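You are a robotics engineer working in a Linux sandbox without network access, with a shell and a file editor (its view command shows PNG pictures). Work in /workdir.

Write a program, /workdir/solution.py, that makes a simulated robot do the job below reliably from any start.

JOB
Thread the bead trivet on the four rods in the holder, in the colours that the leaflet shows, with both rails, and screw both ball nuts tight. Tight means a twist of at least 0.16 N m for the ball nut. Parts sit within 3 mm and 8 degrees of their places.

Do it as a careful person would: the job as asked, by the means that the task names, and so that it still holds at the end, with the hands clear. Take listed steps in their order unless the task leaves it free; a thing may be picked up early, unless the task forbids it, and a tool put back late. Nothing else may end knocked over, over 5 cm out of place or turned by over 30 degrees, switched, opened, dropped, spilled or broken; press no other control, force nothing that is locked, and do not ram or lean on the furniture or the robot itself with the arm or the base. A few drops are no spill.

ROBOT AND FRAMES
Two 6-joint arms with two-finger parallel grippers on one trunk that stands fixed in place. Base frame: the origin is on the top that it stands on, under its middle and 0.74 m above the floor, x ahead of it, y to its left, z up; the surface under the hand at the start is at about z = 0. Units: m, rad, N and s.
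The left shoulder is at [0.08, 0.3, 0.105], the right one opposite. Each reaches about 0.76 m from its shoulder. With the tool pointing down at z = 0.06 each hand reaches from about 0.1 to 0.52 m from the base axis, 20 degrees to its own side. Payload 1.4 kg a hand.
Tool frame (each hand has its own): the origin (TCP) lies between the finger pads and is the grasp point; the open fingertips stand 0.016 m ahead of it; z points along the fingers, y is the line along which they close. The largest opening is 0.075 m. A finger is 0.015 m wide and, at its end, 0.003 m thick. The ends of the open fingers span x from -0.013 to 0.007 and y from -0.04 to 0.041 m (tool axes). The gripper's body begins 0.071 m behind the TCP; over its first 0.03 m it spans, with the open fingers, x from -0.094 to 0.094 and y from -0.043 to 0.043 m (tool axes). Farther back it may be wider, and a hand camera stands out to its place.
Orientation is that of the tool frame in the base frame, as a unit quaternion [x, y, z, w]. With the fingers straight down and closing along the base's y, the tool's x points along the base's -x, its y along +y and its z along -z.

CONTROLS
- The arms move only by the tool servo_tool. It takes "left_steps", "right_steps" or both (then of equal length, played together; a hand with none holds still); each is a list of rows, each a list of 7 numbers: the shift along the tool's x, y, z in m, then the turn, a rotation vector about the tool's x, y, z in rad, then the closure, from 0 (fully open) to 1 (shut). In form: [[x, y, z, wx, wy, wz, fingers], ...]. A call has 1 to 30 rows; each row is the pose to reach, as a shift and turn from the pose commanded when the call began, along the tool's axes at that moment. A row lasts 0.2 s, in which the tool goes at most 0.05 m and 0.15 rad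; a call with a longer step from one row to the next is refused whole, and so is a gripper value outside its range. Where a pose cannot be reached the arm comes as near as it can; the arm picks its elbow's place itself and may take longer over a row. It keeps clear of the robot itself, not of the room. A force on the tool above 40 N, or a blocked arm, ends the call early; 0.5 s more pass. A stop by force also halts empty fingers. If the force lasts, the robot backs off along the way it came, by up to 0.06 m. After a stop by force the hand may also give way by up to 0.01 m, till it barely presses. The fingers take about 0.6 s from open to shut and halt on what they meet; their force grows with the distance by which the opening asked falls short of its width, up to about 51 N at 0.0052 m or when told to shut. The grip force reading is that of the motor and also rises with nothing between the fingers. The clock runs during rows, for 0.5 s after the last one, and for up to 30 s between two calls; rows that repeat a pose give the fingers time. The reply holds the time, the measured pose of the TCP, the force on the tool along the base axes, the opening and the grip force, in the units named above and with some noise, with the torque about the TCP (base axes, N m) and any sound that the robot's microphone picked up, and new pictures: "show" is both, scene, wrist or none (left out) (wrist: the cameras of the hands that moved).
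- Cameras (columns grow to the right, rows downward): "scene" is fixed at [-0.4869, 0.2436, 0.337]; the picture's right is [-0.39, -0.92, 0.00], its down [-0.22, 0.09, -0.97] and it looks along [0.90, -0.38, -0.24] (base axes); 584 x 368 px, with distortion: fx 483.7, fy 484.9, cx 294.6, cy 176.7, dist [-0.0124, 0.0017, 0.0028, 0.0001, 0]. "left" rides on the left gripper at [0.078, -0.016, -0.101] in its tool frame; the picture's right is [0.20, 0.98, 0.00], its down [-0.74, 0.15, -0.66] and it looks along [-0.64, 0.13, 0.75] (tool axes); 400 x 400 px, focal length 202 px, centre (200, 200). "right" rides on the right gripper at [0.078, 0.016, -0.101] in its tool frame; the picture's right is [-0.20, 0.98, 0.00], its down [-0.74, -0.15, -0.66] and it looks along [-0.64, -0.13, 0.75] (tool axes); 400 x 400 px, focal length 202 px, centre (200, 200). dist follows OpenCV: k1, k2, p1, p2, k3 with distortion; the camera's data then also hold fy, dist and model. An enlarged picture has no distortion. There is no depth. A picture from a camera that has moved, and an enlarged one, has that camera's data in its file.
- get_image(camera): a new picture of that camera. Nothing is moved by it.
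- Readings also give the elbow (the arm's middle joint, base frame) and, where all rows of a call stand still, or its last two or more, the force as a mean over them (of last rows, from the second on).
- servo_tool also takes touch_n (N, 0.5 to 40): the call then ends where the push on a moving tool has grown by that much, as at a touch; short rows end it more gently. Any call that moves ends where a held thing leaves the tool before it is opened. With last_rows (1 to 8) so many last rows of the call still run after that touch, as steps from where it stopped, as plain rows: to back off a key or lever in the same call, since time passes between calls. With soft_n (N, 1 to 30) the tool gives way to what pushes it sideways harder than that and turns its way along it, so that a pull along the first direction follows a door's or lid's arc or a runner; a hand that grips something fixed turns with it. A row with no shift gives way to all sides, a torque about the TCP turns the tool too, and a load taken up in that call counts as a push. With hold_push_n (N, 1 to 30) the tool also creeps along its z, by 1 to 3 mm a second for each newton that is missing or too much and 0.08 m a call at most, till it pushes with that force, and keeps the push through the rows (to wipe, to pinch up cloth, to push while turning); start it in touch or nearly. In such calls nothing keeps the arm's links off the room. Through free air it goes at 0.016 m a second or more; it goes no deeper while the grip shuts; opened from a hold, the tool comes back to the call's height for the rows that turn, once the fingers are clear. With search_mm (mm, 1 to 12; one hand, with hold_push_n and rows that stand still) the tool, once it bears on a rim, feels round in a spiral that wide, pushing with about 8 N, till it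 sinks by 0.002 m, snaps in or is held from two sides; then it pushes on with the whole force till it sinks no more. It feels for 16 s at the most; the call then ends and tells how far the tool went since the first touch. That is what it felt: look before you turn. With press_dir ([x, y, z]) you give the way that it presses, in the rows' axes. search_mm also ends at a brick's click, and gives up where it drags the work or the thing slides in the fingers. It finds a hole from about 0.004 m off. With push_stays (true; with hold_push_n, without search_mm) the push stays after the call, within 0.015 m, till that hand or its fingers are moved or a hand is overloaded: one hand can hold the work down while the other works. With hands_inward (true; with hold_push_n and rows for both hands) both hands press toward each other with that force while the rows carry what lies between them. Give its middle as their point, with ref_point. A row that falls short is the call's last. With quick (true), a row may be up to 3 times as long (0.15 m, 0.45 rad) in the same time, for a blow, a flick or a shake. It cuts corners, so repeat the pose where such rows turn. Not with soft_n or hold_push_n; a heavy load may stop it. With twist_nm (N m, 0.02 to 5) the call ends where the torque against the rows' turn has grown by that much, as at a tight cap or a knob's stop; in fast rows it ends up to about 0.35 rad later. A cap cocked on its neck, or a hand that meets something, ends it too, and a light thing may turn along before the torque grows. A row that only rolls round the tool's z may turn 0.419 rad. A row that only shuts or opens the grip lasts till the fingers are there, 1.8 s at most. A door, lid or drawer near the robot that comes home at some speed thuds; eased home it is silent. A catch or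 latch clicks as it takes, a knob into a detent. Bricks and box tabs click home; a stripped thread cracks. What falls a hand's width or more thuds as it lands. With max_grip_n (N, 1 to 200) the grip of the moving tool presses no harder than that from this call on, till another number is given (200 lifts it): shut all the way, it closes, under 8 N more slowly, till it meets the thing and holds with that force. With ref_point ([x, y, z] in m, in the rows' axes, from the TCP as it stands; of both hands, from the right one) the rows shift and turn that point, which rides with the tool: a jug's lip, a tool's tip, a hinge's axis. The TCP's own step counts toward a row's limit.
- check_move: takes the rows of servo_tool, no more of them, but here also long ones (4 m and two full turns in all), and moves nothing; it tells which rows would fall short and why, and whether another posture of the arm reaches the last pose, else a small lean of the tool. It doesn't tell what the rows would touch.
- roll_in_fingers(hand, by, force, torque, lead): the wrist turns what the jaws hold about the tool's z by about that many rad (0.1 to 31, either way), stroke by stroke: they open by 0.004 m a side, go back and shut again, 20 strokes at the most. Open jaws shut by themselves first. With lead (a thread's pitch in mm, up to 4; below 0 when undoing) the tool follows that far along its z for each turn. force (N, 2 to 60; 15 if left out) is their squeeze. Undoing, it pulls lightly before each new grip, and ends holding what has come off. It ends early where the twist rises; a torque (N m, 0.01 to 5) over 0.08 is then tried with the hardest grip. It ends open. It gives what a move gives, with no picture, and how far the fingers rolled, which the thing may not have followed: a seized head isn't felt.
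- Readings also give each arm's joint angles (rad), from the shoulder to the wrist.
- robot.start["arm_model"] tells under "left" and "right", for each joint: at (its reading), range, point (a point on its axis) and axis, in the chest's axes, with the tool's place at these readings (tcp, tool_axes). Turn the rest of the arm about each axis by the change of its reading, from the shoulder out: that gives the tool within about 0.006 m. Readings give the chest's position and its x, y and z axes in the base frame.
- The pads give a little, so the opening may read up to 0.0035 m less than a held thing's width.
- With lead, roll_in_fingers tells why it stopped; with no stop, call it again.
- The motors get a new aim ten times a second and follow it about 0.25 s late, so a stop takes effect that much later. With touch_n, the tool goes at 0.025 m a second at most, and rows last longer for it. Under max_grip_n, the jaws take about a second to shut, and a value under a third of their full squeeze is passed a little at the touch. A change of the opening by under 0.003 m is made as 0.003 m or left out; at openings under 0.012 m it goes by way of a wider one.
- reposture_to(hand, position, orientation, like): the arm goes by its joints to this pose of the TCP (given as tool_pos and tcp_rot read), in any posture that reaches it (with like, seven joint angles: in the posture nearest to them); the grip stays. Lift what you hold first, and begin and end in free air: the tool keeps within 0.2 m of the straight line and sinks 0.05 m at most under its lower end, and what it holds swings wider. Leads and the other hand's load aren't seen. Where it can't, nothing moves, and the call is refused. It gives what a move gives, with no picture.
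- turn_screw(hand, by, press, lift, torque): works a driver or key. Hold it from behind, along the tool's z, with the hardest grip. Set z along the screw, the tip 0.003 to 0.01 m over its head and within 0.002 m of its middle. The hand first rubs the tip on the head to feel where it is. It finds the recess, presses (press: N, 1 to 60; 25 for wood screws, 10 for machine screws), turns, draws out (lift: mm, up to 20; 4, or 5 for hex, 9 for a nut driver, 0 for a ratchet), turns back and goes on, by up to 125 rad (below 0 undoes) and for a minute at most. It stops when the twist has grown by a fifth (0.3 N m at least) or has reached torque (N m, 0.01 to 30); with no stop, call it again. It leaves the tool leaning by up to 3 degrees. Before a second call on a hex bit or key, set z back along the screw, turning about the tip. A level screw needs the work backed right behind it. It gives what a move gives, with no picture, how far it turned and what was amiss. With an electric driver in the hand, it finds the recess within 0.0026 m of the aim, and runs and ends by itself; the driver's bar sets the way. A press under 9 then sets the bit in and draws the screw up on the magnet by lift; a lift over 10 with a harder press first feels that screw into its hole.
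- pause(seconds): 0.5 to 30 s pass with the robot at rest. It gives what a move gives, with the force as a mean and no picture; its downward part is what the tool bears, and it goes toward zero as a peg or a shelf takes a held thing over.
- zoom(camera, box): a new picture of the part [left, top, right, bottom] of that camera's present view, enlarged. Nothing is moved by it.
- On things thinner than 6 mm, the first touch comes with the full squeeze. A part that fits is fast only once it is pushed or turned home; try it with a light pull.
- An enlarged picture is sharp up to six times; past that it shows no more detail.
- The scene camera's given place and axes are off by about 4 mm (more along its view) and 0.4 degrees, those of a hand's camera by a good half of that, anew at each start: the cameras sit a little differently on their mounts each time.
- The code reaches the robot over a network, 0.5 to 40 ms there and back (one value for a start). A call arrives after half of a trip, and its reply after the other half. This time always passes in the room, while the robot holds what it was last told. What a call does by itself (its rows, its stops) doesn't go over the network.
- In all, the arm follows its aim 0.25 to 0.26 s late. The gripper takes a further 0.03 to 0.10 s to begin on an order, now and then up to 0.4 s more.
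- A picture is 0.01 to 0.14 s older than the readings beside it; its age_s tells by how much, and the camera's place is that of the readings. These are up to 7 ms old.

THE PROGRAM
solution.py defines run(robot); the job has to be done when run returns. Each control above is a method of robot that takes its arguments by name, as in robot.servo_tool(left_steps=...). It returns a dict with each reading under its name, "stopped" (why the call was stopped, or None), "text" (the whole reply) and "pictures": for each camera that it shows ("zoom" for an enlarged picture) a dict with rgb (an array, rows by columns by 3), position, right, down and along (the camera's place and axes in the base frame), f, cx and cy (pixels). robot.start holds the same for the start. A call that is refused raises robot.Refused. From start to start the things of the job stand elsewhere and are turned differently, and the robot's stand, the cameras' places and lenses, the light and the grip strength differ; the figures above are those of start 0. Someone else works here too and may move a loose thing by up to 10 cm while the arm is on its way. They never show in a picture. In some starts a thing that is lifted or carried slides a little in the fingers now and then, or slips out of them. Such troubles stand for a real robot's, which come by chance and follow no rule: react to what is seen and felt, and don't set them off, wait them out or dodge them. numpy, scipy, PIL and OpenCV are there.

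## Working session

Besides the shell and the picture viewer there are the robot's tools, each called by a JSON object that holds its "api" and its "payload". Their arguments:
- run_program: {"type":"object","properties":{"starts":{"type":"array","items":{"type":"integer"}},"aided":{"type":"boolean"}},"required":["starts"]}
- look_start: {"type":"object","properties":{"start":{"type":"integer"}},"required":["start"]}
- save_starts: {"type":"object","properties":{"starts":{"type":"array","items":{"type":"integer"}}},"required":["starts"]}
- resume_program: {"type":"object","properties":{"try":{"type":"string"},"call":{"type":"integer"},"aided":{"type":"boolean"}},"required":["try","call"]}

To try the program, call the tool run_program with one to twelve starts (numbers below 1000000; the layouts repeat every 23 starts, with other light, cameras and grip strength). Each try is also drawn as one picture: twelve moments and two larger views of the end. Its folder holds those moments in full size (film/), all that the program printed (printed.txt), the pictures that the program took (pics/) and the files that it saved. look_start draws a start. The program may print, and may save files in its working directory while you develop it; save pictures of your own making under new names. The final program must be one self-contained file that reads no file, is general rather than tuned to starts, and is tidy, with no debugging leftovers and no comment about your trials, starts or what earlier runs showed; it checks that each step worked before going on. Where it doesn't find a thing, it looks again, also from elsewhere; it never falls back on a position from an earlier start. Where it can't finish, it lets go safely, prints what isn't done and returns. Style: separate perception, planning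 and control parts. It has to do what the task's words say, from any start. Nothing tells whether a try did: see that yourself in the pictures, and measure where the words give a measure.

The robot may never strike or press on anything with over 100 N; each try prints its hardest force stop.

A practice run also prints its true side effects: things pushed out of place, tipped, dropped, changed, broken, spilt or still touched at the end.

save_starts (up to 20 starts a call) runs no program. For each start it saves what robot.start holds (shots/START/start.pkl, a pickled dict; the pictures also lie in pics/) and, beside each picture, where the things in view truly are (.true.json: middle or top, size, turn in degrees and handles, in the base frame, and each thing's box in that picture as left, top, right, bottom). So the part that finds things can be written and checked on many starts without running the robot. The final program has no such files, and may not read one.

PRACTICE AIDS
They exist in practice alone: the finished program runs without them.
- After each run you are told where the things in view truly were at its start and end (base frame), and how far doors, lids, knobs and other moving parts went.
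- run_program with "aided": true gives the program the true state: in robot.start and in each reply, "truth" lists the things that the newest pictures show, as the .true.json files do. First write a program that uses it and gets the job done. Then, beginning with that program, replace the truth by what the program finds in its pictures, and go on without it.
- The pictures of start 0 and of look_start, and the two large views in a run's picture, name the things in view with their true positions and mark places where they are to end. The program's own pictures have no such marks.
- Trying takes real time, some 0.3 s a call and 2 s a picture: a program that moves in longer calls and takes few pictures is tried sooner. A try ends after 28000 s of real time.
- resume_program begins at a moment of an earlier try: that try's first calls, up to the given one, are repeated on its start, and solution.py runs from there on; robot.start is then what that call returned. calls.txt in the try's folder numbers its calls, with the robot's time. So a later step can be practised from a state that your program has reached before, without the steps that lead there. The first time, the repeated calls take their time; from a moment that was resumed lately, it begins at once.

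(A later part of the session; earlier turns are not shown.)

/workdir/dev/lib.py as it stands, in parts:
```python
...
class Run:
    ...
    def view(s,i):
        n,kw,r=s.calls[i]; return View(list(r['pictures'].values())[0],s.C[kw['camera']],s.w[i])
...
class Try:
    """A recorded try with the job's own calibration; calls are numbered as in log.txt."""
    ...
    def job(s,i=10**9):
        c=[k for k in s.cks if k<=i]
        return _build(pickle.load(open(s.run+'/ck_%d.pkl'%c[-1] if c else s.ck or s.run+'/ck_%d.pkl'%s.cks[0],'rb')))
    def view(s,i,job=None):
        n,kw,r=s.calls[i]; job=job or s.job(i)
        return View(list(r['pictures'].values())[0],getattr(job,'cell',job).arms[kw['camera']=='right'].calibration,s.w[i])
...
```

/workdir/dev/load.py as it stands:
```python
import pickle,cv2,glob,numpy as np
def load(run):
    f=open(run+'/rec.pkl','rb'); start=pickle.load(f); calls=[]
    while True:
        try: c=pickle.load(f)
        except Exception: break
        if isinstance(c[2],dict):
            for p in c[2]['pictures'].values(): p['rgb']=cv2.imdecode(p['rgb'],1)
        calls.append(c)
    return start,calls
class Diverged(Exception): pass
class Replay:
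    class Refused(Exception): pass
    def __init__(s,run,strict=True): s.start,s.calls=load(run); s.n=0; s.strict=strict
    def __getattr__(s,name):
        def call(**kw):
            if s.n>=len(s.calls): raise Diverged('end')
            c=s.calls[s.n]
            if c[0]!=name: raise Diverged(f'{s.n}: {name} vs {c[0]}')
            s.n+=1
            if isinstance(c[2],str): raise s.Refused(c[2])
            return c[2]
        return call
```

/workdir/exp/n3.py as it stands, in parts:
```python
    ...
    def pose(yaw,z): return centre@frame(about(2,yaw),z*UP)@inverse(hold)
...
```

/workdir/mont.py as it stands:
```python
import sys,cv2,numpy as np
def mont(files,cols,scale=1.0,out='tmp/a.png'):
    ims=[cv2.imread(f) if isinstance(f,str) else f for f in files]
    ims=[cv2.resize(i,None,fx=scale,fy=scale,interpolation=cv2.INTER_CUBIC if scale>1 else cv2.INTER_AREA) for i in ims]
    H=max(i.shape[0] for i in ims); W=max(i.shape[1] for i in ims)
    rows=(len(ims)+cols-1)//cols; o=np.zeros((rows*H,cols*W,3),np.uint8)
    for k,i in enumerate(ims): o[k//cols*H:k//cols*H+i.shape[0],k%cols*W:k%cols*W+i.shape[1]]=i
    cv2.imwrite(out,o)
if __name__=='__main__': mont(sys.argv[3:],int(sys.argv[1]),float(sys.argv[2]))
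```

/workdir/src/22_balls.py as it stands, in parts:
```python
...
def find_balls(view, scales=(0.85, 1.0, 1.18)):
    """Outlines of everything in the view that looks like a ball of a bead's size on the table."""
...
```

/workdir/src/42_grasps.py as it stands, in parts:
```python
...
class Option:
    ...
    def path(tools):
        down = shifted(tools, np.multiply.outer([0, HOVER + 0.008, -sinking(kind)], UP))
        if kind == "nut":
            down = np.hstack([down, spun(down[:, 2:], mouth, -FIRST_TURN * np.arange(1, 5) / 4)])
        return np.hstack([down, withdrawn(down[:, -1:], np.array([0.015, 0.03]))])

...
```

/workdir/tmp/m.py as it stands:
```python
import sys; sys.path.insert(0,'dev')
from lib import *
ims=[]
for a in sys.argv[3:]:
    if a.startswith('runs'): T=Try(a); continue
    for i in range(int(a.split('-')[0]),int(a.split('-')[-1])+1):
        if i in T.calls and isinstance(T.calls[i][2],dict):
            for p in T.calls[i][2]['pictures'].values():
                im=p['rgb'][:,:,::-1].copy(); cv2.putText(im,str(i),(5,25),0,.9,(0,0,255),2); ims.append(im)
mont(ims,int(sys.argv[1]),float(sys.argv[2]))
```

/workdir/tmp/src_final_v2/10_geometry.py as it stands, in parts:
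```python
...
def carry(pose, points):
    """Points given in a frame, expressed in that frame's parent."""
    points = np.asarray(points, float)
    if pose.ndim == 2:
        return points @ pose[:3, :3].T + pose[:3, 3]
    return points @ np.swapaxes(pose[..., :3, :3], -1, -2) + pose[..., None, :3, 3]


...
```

```bash
cd /workdir && cat src/15_shapes.py src/17_scene.py src/27_axes.py src/44_plans.py
```

```text
# ======================================================================================
# Shapes of the parts and of the gripper
# ======================================================================================

COLOURS = ("pink", "purple", "teal", "cream")
BEAD_RADIUS, BEAD_HEIGHT, BEAD_STRETCH = 0.0125, 0.022, 1.023
NUT_RADIUS, NUT_HEIGHT, NUT_DEPTH, NUT_STRETCH = 0.013, 0.024, 0.0112, 1.052
THREAD_LEAD = 0.001
SLANT = 0.42  # a bead or nut that leans less than this drops onto its flat end
RAIL = np.array([0.1178, 0.018, 0.014])
TRAY_HEIGHT = 0.004
PLATE = np.array([0.1893, 0.0695, 0.0094])
PLATE_FOOT, SCREW, SCREW_RADIUS = 0.002, np.array([0.0838, 0.0, 0.0119]), 0.004
SOCKET = np.array([0.143, 0.043, 0.024])
ROD_RADIUS, TIP_RADIUS, RAIL_HOLE, PITCH = 0.003, 0.0019, 0.0036, 0.02655
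ROD_TIPS = np.c_[(np.arange(4) - 1.5) * PITCH, np.zeros(4), [0.1476, 0.1381, 0.1381, 0.1476]]
SHEET, SHEET_SLOPE, SHEET_STAND = (0.420, 0.297), np.radians(60), 0.2
FULL_OPENING, FINGERTIP = 0.075, np.array([0.0061, 0.0017, 0.0149])


def corners(low, high):
    return np.array(np.meshgrid(*zip(low, high), indexing="ij")).reshape(3, -1).T


def ring(count):
    angles = np.arange(count) * 2 * np.pi / count
    return np.stack([np.cos(angles), np.sin(angles)], -1)


def finger(sign, opening):
    """Corners of one finger in the tool frame."""
    sections = [(0.016, -0.007, 0.003), (-0.013, -0.024, 0.007), (-0.060, -0.064, 0.025)]
    return np.array([[x, sign * (opening / 2 + y), z]
                     for z, back, thickness in sections for x in (back, 0.007) for y in (0.0, thickness)])


def gripper_pieces(opening):
    """Convex pieces of the gripper in the tool frame: both fingers and the palm."""
    half = max(0.043, opening / 2 + 0.027)
    return [finger(-1, opening), finger(1, opening),
            corners([-0.094, -half, -0.095], [0.007, half, -0.061])]


def on_sheet(across, up):
    """Points of the leaflet's sheet, measured from its lower left corner, in the leaflet's frame."""
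    across, up = np.broadcast_arrays(across, up)
    return np.stack([across - SHEET[0] / 2, up * np.cos(SHEET_SLOPE), up * np.sin(SHEET_SLOPE)], -1)


def leaflet_corners():
    sheet = on_sheet([0, SHEET[0], 0, SHEET[0]], [0, 0, SHEET[1], SHEET[1]])
    return np.vstack([sheet, sheet[:2] + [0, SHEET_STAND, 0]])


def box_corners(size, floor=0.0):
    return corners([-size[0] / 2, -size[1] / 2, floor], [size[0] / 2, size[1] / 2, floor + size[2]])


# ---------------------------------------------------------------- what stands on the table

@dataclass(eq=False)
class Part:
    """A bead, nut or rail; its frame lies in the middle of its underside."""
    kind: str
    pose: np.ndarray

    @property
    def place(self):
        return self.pose[:3, 3]

    @property
    def middle(self):
        return carry(self.pose, middle_of(self.kind))

    @property
    def upright(self):
        return self.pose[2, 2] > np.cos(SLANT)


def middle_of(kind):
    return np.array([0, 0, {"rail": RAIL[2] / 2, "nut": NUT_DEPTH}.get(kind, BEAD_HEIGHT / 2)])


def height_of(kind):
    return {"rail": RAIL[2], "nut": NUT_HEIGHT}.get(kind, BEAD_HEIGHT)


def width_of(kind):
    return {"rail": RAIL[1], "nut": 2 * NUT_RADIUS}.get(kind, 2 * BEAD_RADIUS)


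def stretch_of(kind):
    return NUT_STRETCH if kind == "nut" else BEAD_STRETCH


@dataclass
class Scene:
    holder: np.ndarray
    leaflet: np.ndarray
    loose: list
    bare: np.ndarray = None
    threaded: list = field(default_factory=list)
    dropped: set = field(default_factory=set)

    def tops(self):
        """Height of the stack on each rod."""
        return np.array([SOCKET[2] + sum(height_of(kind) for kind, rods in self.threaded if rod in rods)
                         for rod in range(4)])

    def stack(self):
        """The threaded parts in the holder's frame."""
        tops, parts = np.full(4, SOCKET[2]), []
        for kind, rods in self.threaded:
            parts.append(Part(kind, frame(None, [ROD_TIPS[rods, 0].mean(), 0, tops[rods].max()])))
            tops[rods] += height_of(kind)
        return parts


# ---------------------------------------------------------------- which way a ball's hole points

def spread_directions(count):
    height, turn = 1 - (2 * np.arange(count) + 1) / count, np.arange(count) * np.pi * (3 - np.sqrt(5))
    return np.c_[np.sqrt(1 - height ** 2)[:, None] * np.c_[np.cos(turn), np.sin(turn)], height]


DIRECTIONS = spread_directions(5000)


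def outline_votes(view, kind, middle):
    """For each direction of the hole, how well the ball's drawn-out shape and flat ends fit its outline."""
    radius, stretch = width_of(kind) / 2, stretch_of(kind)
    heights = np.linspace(-middle_of(kind)[2], height_of(kind) - middle_of(kind)[2], 80)
    widths = np.sqrt(np.maximum(radius ** 2 - (heights / stretch) ** 2, 0.0))
    slopes = np.linspace(-1, 1, 201)
    bulges = (np.outer(np.sqrt(1 - slopes ** 2), widths) + np.outer(slopes, heights)).max(1) - radius
    local = carry(inverse(view.pose), middle)
    ray, distance = unit(local), np.linalg.norm(local)
    steps = np.arange(-75, 76) * 0.00004
    directions, across = cone(ray, np.arcsin((radius + steps) / distance), BEARINGS)
    pixels = view.pixels(directions)
    colours = ndimage.gaussian_filter(view.sample(view.lab, pixels), (0.3, 3.0, 0), order=(0, 1, 0), mode="nearest")
    seen = view.shows(pixels[:, len(steps) // 2])
    found = crest(np.linalg.norm(colours, axis=2), len(steps) // 2, 68)[0][seen] * 0.00004
    normals = (across - ray * radius / distance)[seen] @ view.pose[:3, :3].T
    errors = found - np.interp(DIRECTIONS @ normals.T, slopes, bulges)
    design, weights = np.c_[ring(BEARINGS), np.ones(BEARINGS)][seen], np.ones_like(errors)
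    for scale in (0.0006, 0.0003, 0.00015, 0.00015):
        normal = np.einsum("nb,bi,bj->nij", weights, design, design) + 0.01 * np.eye(3)
        left = errors - np.linalg.solve(normal, ((weights * errors) @ design)[..., None])[..., 0] @ design.T
        weights = 1 / (1 + (left / scale) ** 2)
    return weights.sum(1) / BEARINGS


def mouth_votes(view, kind, middle):
    """For each direction of the hole, how much darker than its rim the picture is where its mouth would be."""
    sight = unit(view.pose[:3, 3] - middle)
    facing = DIRECTIONS @ sight
    ends = -DIRECTIONS if kind == "nut" else DIRECTIONS * np.sign(facing)[:, None]
    shade = np.log(cv2.GaussianBlur(view.rgb.max(2), (0, 0), 1.0) + 0.03)
    first = unit(np.cross(ends, sight + 1e-4))
    spokes = ring(16) @ np.stack([first, np.cross(ends, first)], -2)
    inside, rim = (view.sample(shade, view.project(middle + depth * ends[:, None] + radius * spokes))
                   for radius, depth in ((0.0027, 0.0102), (0.0045, 0.0105)))
    contrast = np.sort(np.tanh((rim - inside) / 0.25), 1)[:, :12].mean(1)
    return (contrast - 0.3) * np.clip((ends @ sight - 0.15) / 0.2, 0, 1)


def elected(votes):
    """The direction with most votes, and its lead over all that are unlike it."""
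    likeness = DIRECTIONS @ DIRECTIONS[votes.argmax()]
    weights = np.exp((votes - votes.max()) / 0.03) * (likeness > 0.98)
    return unit(weights @ DIRECTIONS), votes.max() - votes[likeness < np.cos(SLANT)].max()


def hole_axis(view, kind, pose):
    """The direction from a bead's underside to its top; in doubt, one near that of the given pose."""
    middle = carry(pose, middle_of(kind))
    votes = outline_votes(view, kind, middle) + mouth_votes(view, kind, middle)
    return elected(votes + 0.12 * np.clip((DIRECTIONS @ pose[:3, 2] - 0.5) / 0.3, 0, 1))[0]


def resting_votes(ball):
    """Votes for the direction of a loose nut's crown; it rests on an end, or on its side with its hole a little up."""
    view, middle, rise = ball.view, carry(ball.view.pose, ball.local), DIRECTIONS[:, 2]
    at_rest = (np.abs(rise) > 0.985) | (np.abs(rise + 0.2) < 0.15)
    return outline_votes(view, "nut", middle) + mouth_votes(view, "nut", middle) + 0.2 * at_rest


def tipped(kind, pose, axis):
    """A ball's pose, turned about its middle till its hole points along the axis."""
    turn = rot(unit(np.cross(pose[:3, 2], axis)) * angle_between(pose[:3, 2], axis))
    return frame(turn @ pose[:3, :3], carry(pose, middle_of(kind))) @ frame(None, -middle_of(kind))


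# ---------------------------------------------------------------- which arm takes which part where

@dataclass
class Move:
    """One carry of a part: onto its rods if it is direct, else to a better place on the table."""
    arm: object
    part: Part
    take: Option
    direct: bool
    cost: float


@dataclass
class Stroke:
    """The clockwise arc through which an arm can turn a nut: the grip, and the first and last heading."""
    arm: object
    hold: np.ndarray
    first: float
    last: float
    cost: float

    @property
    def middle(self):
        return (self.first + self.last) / 2

    def tool(self, nut, yaw):
        return nut @ frame(about(2, yaw)) @ inverse(self.hold)

    def arc(self, nut, start, end, step):
        """Poses of the tool round a nut from one heading to another."""
        return self.tool(nut, np.linspace(start, end, int(abs(end - start) / step) + 3)[1:])

    def reached(self, nut, tool):
        """The heading at which a tool stands."""
        return self.middle + wrap(heading((inverse(nut) @ tool @ self.hold)[:3, 0]) - self.middle)


def assembly_steps(colours):
    """Every part with its rods, in the order in which they go on."""
    beads, rail = [(colour, [k % 4]) for k, colour in enumerate(colours)], [("rail", [0, 1, 2, 3])]
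    return beads[:8] + rail + beads[8:] + rail + [("nut", [0]), ("nut", [3])]


def ways_onto(spaces, scene, kind, rods):
    """For each arm and grip, the best way of bringing such a part onto the rods."""
    direct, ways = [grip for grip in grips(kind) if grip.direct], {}
    for arm, space in spaces.items():
        options = rod_options(space([]), scene.holder, kind, rods, direct)
        ways[arm] = {option.grip: option for option in sorted(options, key=lambda option: -option.cost)}
    return ways


def direct_moves(spaces, parts, onto):
    return [Move(arm, part, take, True, take.cost + onto[arm][take.grip].cost)
            for arm, space in spaces.items() for part in parts if part.upright
            for take in table_options(space([part]), part.kind, stances(part), list(onto[arm]))]


def viewpoints(spaces, part):
    """Moves of which only the first part is made, to look at a part from close by."""
    return [Move(arm, part, take, False, take.cost) for arm, space in spaces.items()
            for take in table_options(space([part]), part.kind, stances(part), grips(part.kind))]


def free_spots(scene, kind, without=None):
    """Poses on the bare table in which such a part would lie well clear of everything else."""
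    cells = scene.bare[(np.round(scene.bare / CELL) % 3 == 0).all(1)]
    yaws = np.radians(np.arange(0, 180, 20)) if kind == "rail" else np.zeros(1)
    poses = level_frame(cells[:, :1], cells[:, 1:], yaws).reshape(-1, 4, 4)
    half = np.array([RAIL[0] / 2 if kind == "rail" else 0.0, 0, 0])
    spine = carry(poses, np.linspace(-half, half, 7))[..., :2]
    others = [moved(p.pose, part_spheres(p.kind))[:, :2] for p in scene.loose if p is not without]
    on_bare = cKDTree(scene.bare).query(spine)[0].max(1) < CELL
    return poses[on_bare & (cKDTree(np.vstack(others + [[[9.0, 9.0]]])).query(spine)[0].min(1) > 0.055)]


def handy_spots(spaces, scene, kind, onto, without=None):
    """Free spots from which such a part can be brought onto its rods, each with the cost of that."""
    spots, handy = free_spots(scene, kind, without), {}
    poses, feet = turned(kind, spots), np.array([arm.chain.foot for arm in spaces])
    for arm, space in spaces.items():
        choices = sorted(onto[arm], key=lambda grip: onto[arm][grip].cost)[:3]
        for option in table_options(space([without]), kind, poses, choices):
            key, way = spot_key(kind, option.part), np.linalg.norm(option.part[:3, 3] - scene.holder[:3, 3])
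            cramped = max(0.22 - np.linalg.norm(option.part[:3, 3] - feet, axis=1).min(), 0.0)
            cost = option.cost + onto[arm][option.grip].cost + way + 40 * cramped * (kind != "rail")
            if key not in handy or cost < handy[key][0]:
                handy[key] = cost, option.part
    return dict(sorted(handy.items(), key=lambda item: item[1][0])[:150 if kind == "rail" else 40])


def spot_key(kind, pose):
    along = pose[:2, 0] * (kind == "rail")
    return tuple(np.round(np.r_[pose[:2, 3], np.abs(along), np.prod(along)], 3))


def put_options(space, kind, handy, choices):
    """Ways to set a held part down on handy spots, with the cost of going on from there."""
    options = table_options(space, kind, turned(kind, [pose for _, pose in handy.values()]), choices, held=True)
    for option in options:
        option.cost += handy[spot_key(kind, option.part)][0]
    return options


def relay_moves(spaces, scene, parts, onto):
    """Moves to places on the table from which a part, set upright, can then be brought onto its rods."""
    moves = []
    for part in parts:
        kind, handy = part.kind, handy_spots(spaces, scene, part.kind, onto, part)
        for arm, space in spaces.items():
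            rests = {}
            for take in table_options(space([part]), kind, stances(part), grips(kind)):
                costs = resting_costs(kind, take.grip.hold if kind == "rail" else inverse(take.tool) @ part.pose)
                rests[take] = min(costs, key=costs.get)
                take.cost += min(costs.values())
            puts = put_options(space([part]), kind, handy, list(dict.fromkeys(rests.values())))
            onward = {put.grip: put.cost for put in sorted(puts, key=lambda put: -put.cost)}
            moves += [Move(arm, part, take, False, take.cost + onward[grip])
                      for take, grip in rests.items() if grip in onward]
    return moves


def ways_down(space, scene, load, handy):
    """Ways to set a held part down as upright as may be: on handy spots, else on any free one."""
    costs = resting_costs(load.kind, load.pose)
    choices = sorted(costs, key=costs.get)[:6]
    options = (put_options(space, load.kind, handy, choices)
               or table_options(space, load.kind, turned(load.kind, free_spots(scene, load.kind)), choices, True))
    for option in options:
        option.cost += costs[option.grip]
    return options


def nut_strokes(spaces, nut):
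    """For each arm and some tilts of its hand, the widest arc through which it can turn a seated nut."""
    yaws, strokes = np.radians(np.arange(360, -360, -5)), []
    for (arm, space), tilt in itertools.product(spaces.items(), (15, 20, 25, 30, 35, 40)):
        hold, room = pinched("nut", tilt), space([])
        tools = shifted(nut, 0.005 * UP) @ frame(about(2, yaws)) @ inverse(hold)
        q = room.calibration.joints(np.stack([tools, withdrawn(tools, 0.008)], 1))
        usable = room.calibration.chain.slack(q).min(1) > 0.07
        usable[usable] = room.clearance(q[usable, 0], TURNING_OPENING) > 0.001
        runs, count = ndimage.label(usable)
        if count:
            arc = yaws[runs == 1 + np.bincount(runs)[1:].argmax()]
            spare = max(len(arc) - 27, 0) // 2
            first, last = arc[spare], arc[-1 - spare]
            if first - last > 0.6:
                strokes.append(Stroke(arm, hold, first, last, 8 / (first - last) + abs(tilt - 20) / 30))
    return strokes
```

```bash
cd /workdir && python3 tmp/m.py 4 1.0 runs/041_start64 739 800 816 837 903 936 1003 1016
```

```text
(no output)
```

View /workdir/tmp/a.png

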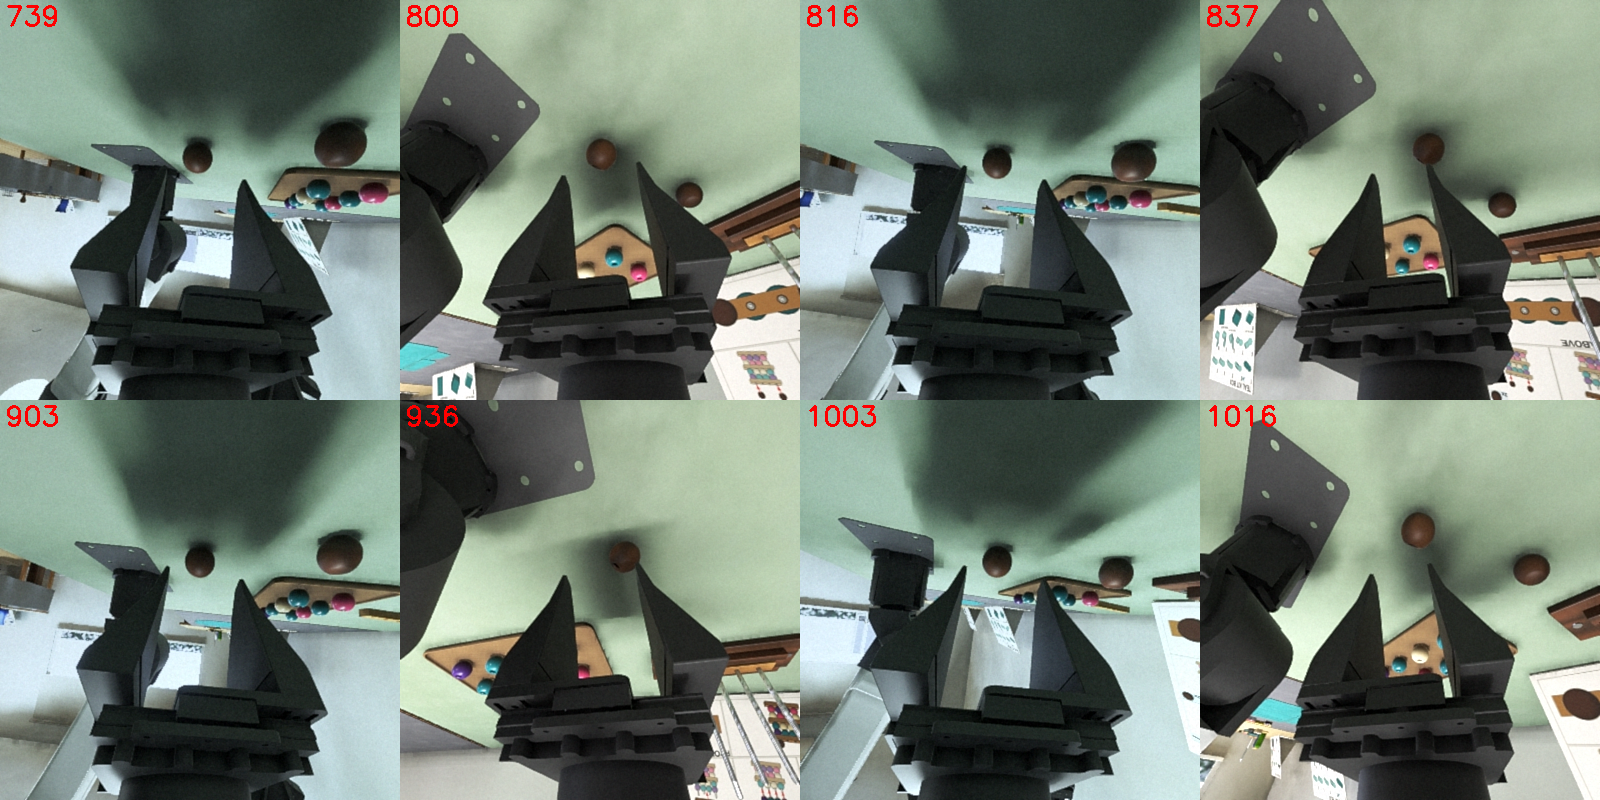

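```bash
cd /workdir && cat src/42_grasps.py; grep -n "def lies_loose" -A14 src/*.py; grep -n "def ground" -A10 src/20_view.py; grep -n "def measure_part" -A32 src/*.py; grep -n "\.excess\|\.distance\|\.local\b" src/*.py
```

```text
# ---------------------------------------------------------------- grips, and where they work

STANDOFF, HOVER = 0.045, 0.016
YAWS = np.radians(np.arange(0, 360, 10))
FIRST_TURN, TURNING_OPENING = np.radians(60), 0.04
RAIL_PINCH = np.array([-0.002, 0.0, 0.0135])


@dataclass(eq=False)
class Grip:
    """A way of holding a part: its pose in the tool's frame when it is taken and when it is put."""
    approach: np.ndarray
    hold: np.ndarray
    cost: float = 0.0
    direct: bool = False
    room: float = 0.022

    def opening(self, kind):
        return width_of(kind) + self.room


def pinched(kind, tilt, lean=0, skew=0, offset=0.0, depth=0.009):
    """The pose of a part in the frame of a tool that holds it at these angles, in degrees."""
    axes = hand_axes(*np.radians([skew, tilt, lean]))
    pinch = RAIL_PINCH if kind == "rail" else [-0.002, 0, depth]
    return inverse(frame(axes, middle_of(kind) + [offset, 0, 0.001 * (kind == "rail")] - axes @ pinch))


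@lru_cache
def grips(kind):
    """Square grips, fit for threading, and awkward ones that get a part out of a corner."""
    def cost(tilt, lean=0, skew=0, offset=0.0):
        return (abs(tilt - 20) / 20) ** 2 + abs(lean) / 6 + abs(skew) / 12 + abs(offset) / 0.03

    found = [Grip(pinched(kind, tilt), pinched(kind, tilt), cost(tilt), True)
             for tilt in (-30, -15, 0, 10, 15, 20, 25, 30, 35, 40)]
    if kind == "rail":
        skews = (-50, -35, -22, 0, 22, 35, 50)
        ways = itertools.product((-20, -10, 0, 20, 35, 40), (-14, 0, 14), skews, (-0.04, 0.0, 0.04))
        return found + [Grip(pinched(kind, *way), pinched(kind, way[0], offset=way[3]), cost(*way),
                             room=max(Grip.room, abs(way[2]) / 1000)) for way in ways if any(way[1:])]
    narrow = itertools.product((-35, -25, -10, 5, 20, 35, 45), (-16, -9, 0, 9, 16))
    found += [Grip(*[pinched(kind, *way, depth=0.011)] * 2, cost(*way) + 2, room=0.01) for way in narrow]
    return found + [Grip(*[pinched(kind, 45, depth=0.011)] * 2, cost(45), room=0.026)]


@lru_cache
def resting_grips(kind, offset=0.0):
    """Square grips by which a part is put down, however it lies in the fingers."""
    return [Grip(*[pinched(kind, tilt, offset=offset)] * 2, room=0.03) for tilt in range(-35, 46, 5)]


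def resting_costs(kind, hold):
    """The grips by which a part that is held so may be put down, each with the cost of its slant then."""
    choices = resting_grips(kind, round(carry(inverse(hold), RAIL_PINCH)[0], 2) if kind == "rail" else 0.0)
    cosines = np.array([grip.hold[:3, 2] for grip in choices]) @ hold[:3, 2]
    slants = np.arccos(np.clip(np.abs(cosines) if kind in COLOURS else cosines, -1.0, 1.0))
    return dict(zip(choices, 50 * slants if kind == "rail" else 10 * slants + 4 * (slants > SLANT)))


def release_opening(kind):
    return width_of(kind) + 0.007


def sinking(kind):
    """How far below the highest tip of its rods a part's underside is taken before it is let go."""
    return {"rail": 0.018, "nut": 0.004}.get(kind, 0.015)


def turned(kind, poses):
    """The poses in which a part is as good as in the given ones."""
    turns = frame(about(2, np.array([0, np.pi]) if kind == "rail" else YAWS))
    return (np.reshape(poses, (-1, 1, 4, 4)) @ turns).reshape(-1, 4, 4)


def stances(part):
    """The level poses by which a loose part's grips are reckoned."""
    return turned(part.kind, part.pose if part.kind == "rail" else frame(None, part.middle - middle_of(part.kind)))


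def withdrawn(tool, distance):
    return tool @ frame(None, np.multiply.outer(distance, -UP))


def spun(pose, pivot, angles):
    """A pose turned about the z axis of another."""
    return pivot @ frame(about(2, angles)) @ inverse(pivot) @ pose


def mouth_of(rods):
    """Where, in the holder's frame, a part's underside first meets its rods."""
    return ROD_TIPS[rods].mean(0) * [1, 1, 0] + ROD_TIPS[rods].max(0) * UP


@dataclass(eq=False)
class Option:
    """A grip on a part in some pose, the pose of the tool for it, and how much it is disliked."""
    grip: Grip
    part: np.ndarray
    tool: np.ndarray
    cost: float


def rate(space, poses, choices, holds, path, room, least, enough):
    """Options for every grip at every pose whose path is in reach and clear."""
    if not len(poses) or not choices:
        return []
    tools = (poses[None] @ inverse(np.array(holds))[:, None]).reshape(-1, 4, 4)
    q = space.calibration.joints(path(tools[:, None]))
    slack = space.calibration.chain.slack(q).min(1)
    usable = np.nonzero(slack > 0.05)[0]
    if not len(usable):
        return []
    gaps = room(q[usable]).reshape(len(usable), -1).min(1)
    strain = 0.6 * (q[usable, 0, 4] - np.pi / 2) ** 2 + 0.3 * q[usable, 0, 5] ** 2 + 0.05 / slack[usable]
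    stretch = 3 * np.clip((0.95 - q[usable, 0, 2]) / 0.38, 0, 1) ** 2
    costs = strain + stretch + 4 * np.clip((enough - gaps) / (enough - least), 0, 1) ** 2
    return [Option(choices[k // len(poses)], poses[k % len(poses)], tools[k], cost + choices[k // len(poses)].cost)
            for k, cost, gap in zip(usable, costs, gaps) if gap > least]


def table_options(space, kind, poses, choices, held=False):
    """Ways to take a part from the table in these poses, or to set a held one down there."""
    options = []
    for opening in {grip.opening(kind) for grip in choices}:
        alike = [grip for grip in choices if grip.opening(kind) == opening]
        options += rate(space, poses, alike, [grip.hold if held else grip.approach for grip in alike],
                        lambda tools: withdrawn(tools, np.array([0, 0.5, 1]) * STANDOFF),
                        partial(space.clearance, opening=opening, fingertips=0.02), space.least_room, 0.016)
    return options


def rod_options(space, holder, kind, rods, choices):
    """Ways to bring a part over its rods and down onto them; a view along the row is disliked."""
    mouth = holder @ frame(None, mouth_of(rods))

    def path(tools):
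        down = shifted(tools, np.multiply.outer([0, HOVER + 0.008, -sinking(kind)], UP))
        if kind == "nut":
            down = np.hstack([down, spun(down[:, 2:], mouth, -FIRST_TURN * np.arange(1, 5) / 4)])
        return np.hstack([down, withdrawn(down[:, -1:], np.array([0.015, 0.03]))])

    options = rate(space, turned(kind, mouth), choices, [grip.hold for grip in choices],
                   path, partial(space.clearance, opening=release_opening(kind)), 0.002 * (kind != "nut"), 0.007)
    for option in options:
        option.cost += 0.8 * (option.tool[:3, 1] @ holder[:3, 1]) ** 4
    return options
src/29_looks.py:45:def lies_loose(ball, scene):
src/29_looks.py-46-    """Whether an outline is that of a ball on the table, and not of one in the leaflet or on the rods."""
src/29_looks.py-47-    place, eye = carry(inverse(scene.holder), [ball.place, ball.view.pose[:3, 3]])
src/29_looks.py-48-    stacked = behind_box(place[None], (eye - place)[None], box_corners([SOCKET[0], 0.03, scene.tops().max()]))[0]
src/29_looks.py-49-    return abs(ball.excess) < 0.15 and not stacked and ball.view.shows(ball.view.pixels(ball.ray))
src/29_looks.py-50-
src/29_looks.py-51-
src/29_looks.py-52-def fit_holder(views, scene, doubt):
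src/29_looks.py-53-    """The holder's pose in the views; doubt is how far the rods' tips may be from where they were last seen."""
src/29_looks.py-54-    spread = np.diag(np.r_[np.full(3, 1.5 * doubt + 0.002), np.full(3, doubt)])
src/29_looks.py-55-    spread[3:, :3] = np.cross(ROD_TIPS.mean(0), spread[:3, :3].T).T
src/29_looks.py-56-    return fit_edges(views, partial(holder_edges, scene.stack()), scene.holder, spread)
src/29_looks.py-57-
src/29_looks.py-58-
src/29_looks.py-59-def colour_share(view, scene):
90:    def ground(self, rays, height):
91-        """Where rays meet a level plane, and how far away."""
92-        rays = rays @ self.pose[:3, :3].T
93-        distance = (height - self.pose[2, 3]) / np.minimum(rays[..., 2], -1e-3)
94-        return self.pose[:3, 3] + rays * distance[..., None], distance
95-
96-    def sample(self, image, pixels, border=cv2.BORDER_REPLICATE):
97-        flat = (pixels.reshape(-1, 2) - 0.5).astype(np.float32)
98-        padded = np.resize(flat, (len(flat) // 1024 + 1, 1024, 2))
99-        values = cv2.remap(image, padded, None, cv2.INTER_LINEAR, borderMode=border)
100-        return values.reshape((-1,) + image.shape[2:])[:len(flat)].reshape(pixels.shape[:-1] + image.shape[2:])
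src/29_looks.py:21:def measure_part(view, kind, guesses, shift, turn=0.02):
src/29_looks.py-22-    """A part's pose near the first guess, else sought more widely round each; None if it does not show."""
src/29_looks.py-23-    fit = fit_part([view], kind, guesses[0], shift, np.multiply(turn, [1.0, 1.5, 1.0]))
src/29_looks.py-24-    for guess in guesses:
src/29_looks.py-25-        if fit.support < 0.7:
src/29_looks.py-26-            wider = fit_part([view], kind, guess, 2 * shift, np.multiply(turn, [3.0, 6.0, 3.0]))
src/29_looks.py-27-            fit = wider if wider.support > fit.support + 0.1 else fit
src/29_looks.py-28-    note("  part sup %.2f n %d" % (fit.support, fit.count), "moved", gap_between(guesses[0], fit.pose) * 1e3)
src/29_looks.py-29-    return fit.pose if fit.support > 0.45 else None
src/29_looks.py-30-
src/29_looks.py-31-
src/29_looks.py-32-def refind_rail(view, pose):
src/29_looks.py-33-    """The rail that the view shows best, first sought where it was; None if it shows none."""
src/29_looks.py-34-    guesses = [pose] + [found for _, found in RAIL_PATTERN.search(view, 2, 0.4)]
src/29_looks.py-35-    fits = [fit_part([view], "rail", guess, 0.005, (0.01, 0.01, 0.06)) for guess in guesses]
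src/29_looks.py-36-    near = [fit for fit in fits if fit.support > 0.6 and np.linalg.norm(gap_between(fit.pose, pose)[:3]) < 0.035]
src/29_looks.py-37-    best = max(near or fits, key=lambda fit: fit.support)
src/29_looks.py-38-    fits = [best] + [fit_part([view], "rail", best.pose @ frame(None, [shift, 0, 0]), 0.003, (0.01, 0.01, 0.02))
src/29_looks.py-39-                     for shift in (-PITCH, PITCH)]
src/29_looks.py-40-    best = max(fits, key=lambda fit: fit.support)
src/29_looks.py-41-    note("  rail fits", [(round(f.support, 2), f.count) for f in fits])
src/29_looks.py-42-    return max(turned("rail", best.pose), key=lambda p: p[:3, 0] @ pose[:3, 0]) if best.support > 0.6 else None
src/29_looks.py-43-
src/29_looks.py-44-
src/29_looks.py-45-def lies_loose(ball, scene):
src/29_looks.py-46-    """Whether an outline is that of a ball on the table, and not of one in the leaflet or on the rods."""
src/29_looks.py-47-    place, eye = carry(inverse(scene.holder), [ball.place, ball.view.pose[:3, 3]])
src/29_looks.py-48-    stacked = behind_box(place[None], (eye - place)[None], box_corners([SOCKET[0], 0.03, scene.tops().max()]))[0]
src/29_looks.py-49-    return abs(ball.excess) < 0.15 and not stacked and ball.view.shows(ball.view.pixels(ball.ray))
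src/29_looks.py-50-
src/29_looks.py-51-
src/29_looks.py-52-def fit_holder(views, scene, doubt):
src/29_looks.py-53-    """The holder's pose in the views; doubt is how far the rods' tips may be from where they were last seen."""
src/00_head.py:15:from scipy.spatial.distance import cdist
src/22_balls.py:46:        return np.sin(self.angle) * self.distance / self.radius - 1
src/22_balls.py:151:    balls = [ball for ball in balls if ball.support > 0.42 and abs(ball.excess) < 0.15]
src/24_calibrate.py:29:    for ball in sorted(balls, key=lambda b: b.distance):
src/24_calibrate.py:44:    ranges = np.array([np.linalg.norm(b.local) for b in beads])
src/24_calibrate.py:102:        usable = [b for b in sightings if abs(b.excess) < 0.15 and b.distance < 0.65]
src/27_axes.py:68:    view, middle, rise = ball.view, carry(ball.view.pose, ball.local), DIRECTIONS[:, 2]
src/29_looks.py:49:    return abs(ball.excess) < 0.15 and not stacked and ball.view.shows(ball.view.pixels(ball.ray))
src/29_looks.py:95:    return cells[ndimage.distance_transform_edt(green > 0.6 * total) > 3][:, :2]
src/60_cell.py:132:        groups.sort(key=lambda sightings: -sum(ball.support / ball.distance ** 2 for ball in sightings))
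src/60_cell.py:152:            if ball.distance < 0.35 and lies_loose(ball, scene):
```

```bash
cd /workdir && cat dev/lib.py dev/rec.py; sed -n 1,90p src/20_view.py
```

```text
import glob,sys,json,time,pickle
import os
if os.path.exists("/workdir/tmp/a.png"): os.remove("/workdir/tmp/a.png")
sys.path.insert(0,'/workdir/dev')
from load import *
from mont import mont
for _f in sorted(glob.glob('/workdir/src/*.py')): exec(compile(open(_f).read(),_f,'exec'))
def note(*w): pass
def checkpoint(j): pass
np.set_printoptions(precision=4,suppress=True,linewidth=170)
SURVEYS=sorted(glob.glob('/workdir/runs/009_*')+glob.glob('/workdir/runs/010_*'),key=lambda s:int(s.split('start')[1]))
def truth(start,name='trivet bead'):
    B=set()
    for f in glob.glob(f'/workdir/shots/{start%23}/pics/*.true.json'):
        for t in json.load(open(f))['things']:
            if name in t['name']: B.add(tuple(t['centre'])+(t['yaw'],))
    return np.array(sorted(B)).reshape(-1,4)
def cals(s):
    out={}
    for side in ['left','right']:
        T=frame(Rotation.from_quat(s[side+'_tcp_rot']).as_matrix(),s[side+'_tool_pos'])
        out[side]=Calibration(Chain(s['arm_model'][side],np.array(s['chest position'])),inverse(T)@camera_pose(s['pictures'][side]))
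    return out
def survey(run):
    s,calls=load(run); C=cals(s); V={'left':[],'right':[]}
    for n,kw,r in calls:
        if n in('get_image','zoom'):
            V[kw['camera']].append(View(list(r['pictures'].values())[0],C[kw['camera']],0.075))
    return C,V
def bgr(v,k=1): return cv2.resize((v.rgb[:,:,::-1]*255).astype(np.uint8),None,fx=k,fy=k,interpolation=cv2.INTER_CUBIC)
def drawball(im,b,k=1,col=(0,0,255),txt=None):
    uv=b.view.pixels(cone(b.ray,[b.angle],32)[0])[:,0]*k-.5
    cv2.polylines(im,[(uv*16).astype(np.int32)],True,col,1,cv2.LINE_AA,4)
    if txt: cv2.putText(im,txt,tuple(uv.max(0).astype(int)),0,0.35,(255,0,0),1)
def calibrated(run):
    C,V=survey(run); cal=pickle.load(open(run+'/cal.pkl','rb'))
    for side,c in C.items():
        c.values=cal[side]
        for v in V[side]: v.pose=c.camera(v.joints)
    return C,V
def drawedges(im,v,pose,edges,k=1,col=(0,0,255)):
    e=edges(carry(inverse(pose),v.pose[:3,3]))
    for u in v.project(carry(pose,e[:,:3]))*k-.5:
        if abs(u).max()<5000: cv2.circle(im,tuple((u*16).round().astype(int)),12,col,-1,cv2.LINE_AA,4)
def build_scene(run):
    import os
    C,V=calibrated(run); views=V['left']+V['right']
    if os.path.exists(run+'/scene.pkl'):
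        H,L,P=pickle.load(open(run+'/scene.pkl','rb')); return C,V,Scene(H,L,[Part(*p) for p in P])
    L=find_standing(LEAFLET_PATTERN,views)[0][1]; H=find_standing(HOLDER_PATTERN,views)[0][1]
    for v in views: v.hide(carry(L,leaflet_corners()))
    P=[('rail',T) for s,T in find_standing(RAIL_PATTERN,views)[:2]]
    G=group([b for v in views for b in find_balls(v) if abs(b.excess)<.15],.03)
    for k in COLOURS+('nut',):
        for g in sorted([g for g in G if g[0].kind==k],key=lambda g:-sum(b.support/b.distance**2 for b in g))[:2 if k=='nut' else 4]:
            P.append((k,frame(None,g[0].place-middle_of(k))))
    pickle.dump((H,L,P),open(run+'/scene.pkl','wb')); return C,V,Scene(H,L,[Part(*p) for p in P])
def tilt_of(g): return int(round(np.degrees(np.arctan2(inverse(g.hold)[0,2],-inverse(g.hold)[2,2]))))
class Run:
    """Views of a recorded run, with the survey's calibration."""
    def __init__(s,run):
        import os
        s.start,s.calls=load(run); s.C=cals(s.start); s.V={}; w={'left':.075,'right':.075}; s.w={}
        for i,(n,kw,r) in enumerate(s.calls):
            if not isinstance(r,dict): continue
            for k in w: w[k]=r.get(k+'_width',w[k])
            if n in('get_image','zoom') and kw['camera']!='scene': s.w[i]=w[kw['camera']]
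        if os.path.exists(run+'/cal.pkl'):
            for k,v in pickle.load(open(run+'/cal.pkl','rb')).items(): s.C[k].values=v
        else:
            calibrate(list(s.C.values()),[b for i in sorted(s.w)[:20] for b in find_balls(s.view(i))]); pickle.dump({k:c.values for k,c in s.C.items()},open(run+'/cal.pkl','wb'))
    def view(s,i):
        n,kw,r=s.calls[i]; return View(list(r['pictures'].values())[0],s.C[kw['camera']],s.w[i])
    def holder(s,run):
        if not os.path.exists(run+'/holder.pkl'):
            pickle.dump(find_standing(HOLDER_PATTERN,[s.view(i) for i in sorted(s.w)[:24]])[0][1],open(run+'/holder.pkl','wb'))
        return pickle.load(open(run+'/holder.pkl','rb'))

def _build(x):
    if isinstance(x, tuple) and len(x) == 2 and isinstance(x[1], dict):
        o = object.__new__(globals()[x[0]]); o.__dict__.update({k: _build(v) for k, v in x[1].items()})
        if x[0] == 'Arm': o.chain = o.calibration.chain
        return o
    return [_build(v) for v in x] if isinstance(x, list) else x
class Try:
    """A recorded try with the job's own calibration; calls are numbered as in log.txt."""
    def __init__(s,run,ck=None):
        s.run=run; s.start,calls=load(run); n0=s.start.get('first_call',0); s.calls={n0+1+i:c for i,c in enumerate(calls)}
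        s.cks=sorted(int(f.split('ck_')[1][:-4]) for f in glob.glob(run+'/ck_*.pkl')); s.ck=ck
        s.w={}; w={'left':s.start.get('left_width',.075),'right':s.start.get('right_width',.075)}
        for i,(n,kw,r) in s.calls.items():
            if not isinstance(r,dict): continue
            for k in w: w[k]=r.get(k+'_width',w[k])
            if n in('get_image','zoom') and kw['camera']!='scene': s.w[i]=w[kw['camera']]
    def job(s,i=10**9):
        c=[k for k in s.cks if k<=i]
        return _build(pickle.load(open(s.run+'/ck_%d.pkl'%c[-1] if c else s.ck or s.run+'/ck_%d.pkl'%s.cks[0],'rb')))
    def view(s,i,job=None):
        n,kw,r=s.calls[i]; job=job or s.job(i)
        return View(list(r['pictures'].values())[0],getattr(job,'cell',job).arms[kw['camera']=='right'].calibration,s.w[i])
    def joints(s,i,side):
        j=s.job(i); a=getattr(j,'cell',j).arms[side=='right']; a.read(s.calls[i][2]); return a.joints
def commands(T,side,first=None):
    """call -> (commanded joints per row, joints reached)"""
    job=T.job(min(T.calls)); arm=getattr(job,'cell',job).arms[side=='right']; out={}; P=arm.chain.forward(arm.command)
    for i,(n,kw,r) in T.calls.items():
        if not isinstance(r,dict): continue
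        if n=='reposture_to' and kw['hand']==side: P=frame(Rotation.from_quat(kw['orientation']).as_matrix(),kw['position'])
        if n=='servo_tool' and side+'_steps' in kw:
            rows=np.array(kw[side+'_steps']); Ps=P@frame(rot(rows[:,3:6]),rows[:,:3]); P=Ps[-1]; arm.read(r); out[i]=(arm.chain.solve(Ps),arm.joints)
    return out

ROWS='pink purple purple pink cream pink pink cream teal cream cream teal purple teal teal purple'.split()
def fake_cell(run):
    C,V,scene=build_scene(run); cell=object.__new__(Workcell); cell.arms=[]
    for side in ('left','right'):
        a=object.__new__(Arm); a.side=side; a.calibration=C[side]; a.chain=C[side].chain; a.load=None; cell.arms.append(a)
    scene.bare=bare_table(V['left']+V['right']); cell.scene=scene; cell.sighted={}; cell.unrest=0; cell.random=np.random.default_rng(0)
    return cell

def picture(run,n):
    f=glob.glob(run+'/pics/%03d_*.png'%n)[0]; d=json.load(open(f[:-4]+'.json')); d['rgb']=cv2.imread(f)[:,:,::-1].copy(); return d
def cell_from_pics(run,start):
    """A work cell from the survey pictures of a run without a recording."""
    s=pickle.load(open('/workdir/shots/%d/start.pkl'%start,'rb')); C=cals(s)
    ns=sorted(int(f.split('/')[-1].split('_')[0]) for f in glob.glob(run+'/pics/*.png'))[3:27]
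    cell=object.__new__(Workcell); cell.arms=[]; views=[]
    for side,part in (('left',ns[:12]),('right',ns[12:])):
        a=object.__new__(Arm); a.side=side; a.calibration=C[side]; a.chain=C[side].chain; a.load=None; cell.arms.append(a)
        V=[View(picture(run,n),C[side],.075) for n in part]; C[side].mount=find_mount([v for v in V if v.focal<300]); views+=V
    balls=[b for v in views for b in find_balls(v)]; print('misfit',calibrate(list(C.values()),balls))
    for v in views: v.pose=v.calibration.camera(v.joints)
    cell.scene=Scene(find_standing(HOLDER_PATTERN,views)[0][1],find_standing(LEAFLET_PATTERN,views)[0][1],[]); cell.take_stock(views,balls)
    cell.sighted={}; cell.unrest=0; cell.random=np.random.default_rng(0)
    return cell


# ---------------------------------------------------------------- dev only
import pickle as _pickle, time as _time, traceback as _tb, os as _os
np.set_printoptions(precision=1, suppress=True, linewidth=170)
_LOG = open('log.txt', 'w'); _REC = [None]
def note(*words):
    words = [np.round(w * 1e3) if isinstance(w, np.ndarray) and w.shape == (3,) and 0 < np.abs(w).max() < 0.8 and words[0] in ('==', 'new') else w for w in words]
    print(_REC[0].n if _REC[0] else '', *words, file=_LOG, flush=True)
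    if words[0] == '!!':
        print(_REC[0].n if _REC[0] else '', *words)
        if not isinstance(words[1], Setback): _tb.print_exc(file=_LOG)
class Recorder:
    def __init__(self, robot, n=0):
        self._r = robot; self.start = robot.start; self.Refused = robot.Refused; self.n = n; _REC[0] = self
        self._f = open('rec.pkl', 'wb'); _pickle.dump(dict(robot.start, first_call=n), self._f); self._f.flush()
    def __getattr__(self, name):
        def call(**kw):
            try:
                r = getattr(self._r, name)(**kw)
            except self.Refused as e:
                self.n += 1; _pickle.dump((name, kw, str(e)), self._f); self._f.flush(); note('refused', name, str(e)[:200]); raise
            self.n += 1; self.last = r
            for l in r['text'].split('\n'):
                if 'out of reach' in l: note('short', l[:300])
            if 'heard' in r['text']: note('heard', r['text'].split('heard')[1][:30].strip())
            s = dict(r); s['pictures'] = {k: dict(p, rgb=cv2.imencode('.png', p['rgb'])[1]) for k, p in r.get('pictures', {}).items()}
            _pickle.dump((name, kw, s), self._f); self._f.flush()
            return r
        return call
def _plain(x):
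    if isinstance(x, Arm): return ('Arm', {k: _plain(v) for k, v in x.__dict__.items() if k not in ('robot', 'chain')})
    if type(x).__name__ in ('Part', 'Load', 'Scene', 'Calibration', 'Chain', 'Job', 'Workcell'): return (type(x).__name__, {k: _plain(v) for k, v in x.__dict__.items()})
    return [_plain(v) for v in x] if isinstance(x, list) else x
def _build(x):
    if isinstance(x, tuple) and len(x) == 2 and isinstance(x[1], dict):
        o = object.__new__(globals()[x[0]]); o.__dict__.update({k: _build(v) for k, v in x[1].items()})
        if x[0] == 'Arm': o.chain = o.calibration.chain
        return o
    return [_build(v) for v in x] if isinstance(x, list) else x
def checkpoint(job):
    _pickle.dump(_plain(job), open('ck_%d.pkl' % _REC[0].n, 'wb')); note('checkpoint')
def restore(robot, path):
    job = _build(_pickle.load(open(path, 'rb'))); robot = Recorder(robot, int(path.split('ck_')[1][:-4]))
    for arm in job.cell.arms: arm.robot = robot
    return robot, job


# ======================================================================================
# Perception
# ======================================================================================

class Calibration:
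    """Where an arm's tool and camera truly are, given what its joints read.

    The values are an offset for each joint, a twist of the tool and a shift of the arm's foot."""

    SPREAD = np.r_[0.02, 0.015, 0.02, np.full(3, 0.05), np.full(3, 0.006), np.full(3, 0.001), 0.008, 0.005, 0.003]

    def __init__(self, chain, mount):
        self.chain, self.nominal_mount, self.mount = chain, mount, mount
        self.values = np.zeros(len(self.SPREAD))

    def tool(self, q, values=None):
        v = self.values if values is None else values
        return shifted(nudged(self.chain.forward(q + v[:6]), v[6:12]), v[12:])

    def camera(self, q, values=None):
        return self.tool(q, values) @ self.mount

    def joints(self, pose):
        """The joint readings at which the tool truly has this pose."""
        v = self.values
        return self.chain.solve(shifted(pose, -v[12:]) @ inverse(nudged(np.eye(4), v[6:12]))) - v[:6]


def camera_pose(picture):
    axes = np.column_stack([picture["right"], picture["down"], picture["along"]])
    return frame(Rotation.from_matrix(axes).as_matrix(), picture["position"])


def tint(rgb):
    """Two numbers that tell a colour whatever its shade: red over green and blue over green."""
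    return np.log((rgb[..., [0, 2]] + 0.04) / (rgb[..., 1:2] + 0.04))


class View:
    """One picture of a hand camera, with the pose from which it was taken."""

    def __init__(self, picture, calibration, opening):
        self.calibration = calibration
        self.focal, self.middle = picture["f"], np.array([picture["cx"], picture["cy"]])
        self.joints = calibration.chain.solve(camera_pose(picture) @ inverse(calibration.nominal_mount))
        self.pose, self.opening = calibration.camera(self.joints), opening
        self.rgb = picture["rgb"].astype(np.float32) / 255
        self.lab = cv2.cvtColor(self.rgb, cv2.COLOR_RGB2Lab) * np.float32([0.5, 1, 1])
        self.size = np.array(self.rgb.shape[1::-1])
        self.clear = np.ones(self.rgb.shape[:2], np.uint8)
        for piece in gripper_pieces(opening):
            self.cover(self.clear, carry(inverse(calibration.mount), piece), 0.012)

    @cached_property
    def surfaces(self):
        """How much each pixel looks like wood, like the table and like paper."""
        red, blue = np.moveaxis(tint(cv2.GaussianBlur(self.rgb, (0, 0), 0.7)), -1, 0)
        wood = np.clip((red - 0.3 * blue - 0.13) / 0.1, 0, 1) * (blue < 0.08)
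        green = np.clip((-0.5 * (red + blue) - 0.03) / 0.04, 0, 1) * np.clip((0.1 - red) / 0.06, 0, 1)
        paper = (1 - wood) * (1 - green) * np.clip((self.rgb[..., 1] - 0.25) / 0.15, 0, 1)
        return np.dstack([wood, green * (1 - wood), paper]).astype(np.float32)

    def hide(self, points):
        """Takes what a convex body of the base frame covers out of the usable picture."""
        self.cover(self.clear, carry(inverse(self.pose), points))

    def cover(self, mask, points, margin=0.0):
        """Blanks the outline of a convex body, given in the camera's frame, in a mask."""
        points = points[points[:, 2] > 0.005]
        if len(points) > 2:
            hull = cv2.convexHull(np.round(self.pixels(points) - 0.5).astype(np.int32))
            cv2.fillConvexPoly(mask, hull, 0)
            if margin:
                cv2.polylines(mask, [hull], True, 0, int(2 * margin * self.focal) + 1)

    def rays(self, pixels):
        flat = (np.asarray(pixels) - self.middle) / self.focal
        return unit(np.concatenate([flat, np.ones(flat.shape[:-1] + (1,))], -1))

    def pixels(self, points):
        """Where points of the camera's frame appear."""
        return points[..., :2] / np.maximum(points[..., 2:], 1e-4) * self.focal + self.middle

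    def project(self, points):
        """Where points of the base frame appear."""
        return self.pixels(carry(inverse(self.pose), points))

    def ground(self, rays, height):
```

```bash
cd /workdir && cat > tmp/graze.py <<'E'
import sys; sys.path.insert(0,'dev')
from lib import *
rows=[]
for run in sorted(glob.glob('runs/041_*')):
    T=Try(run); job=T.job()
    for i in sorted(T.w):
        n,kw,r=T.calls[i]
        if n!='get_image' or i<45: continue
        v=T.view(i,job)
        if v.pose[2,3]>0.16: continue
        tr=r.get('truth') or []
        tr=tr['things'] if isinstance(tr,dict) else tr
        nuts=np.array([t['centre'] for t in tr if 'nut' in t['name']]).reshape(-1,3)
        if not len(nuts): continue
        for b in find_balls(v):
            if b.kind!='nut' or np.linalg.norm(b.local)>0.22: continue
            s=carry(v.pose,b.local); k=np.linalg.norm(nuts-s,axis=1).argmin()
            rows.append((v.pose[2,3],np.linalg.norm((b.place-nuts[k])[:2]),np.linalg.norm((s-nuts[k])[:2]),b.excess,s[2]))
rows=np.array(sorted(rows)); np.set_printoptions(precision=1)
for r in rows: print((r*[1e3,1e3,1e3,100,1e3]))
E
python3 tmp/graze.py 2>&1 | awk 'NR<45 || NR%5==0'
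```

```text
[79.5  3.9  8.3  4.5 14.1]
[90.9  6.9  7.7  4.6 14.7]
[104.5   7.    6.4   2.6  13.6]
[116.    2.1   5.1   2.6  13.8]
[129.1   6.1   6.9   2.6  14.2]
[129.3   2.1   2.2  -1.4   9.5]
[129.4   2.5   5.8   2.6  14.2]
[150.7   5.3   5.1   2.   13.9]
```

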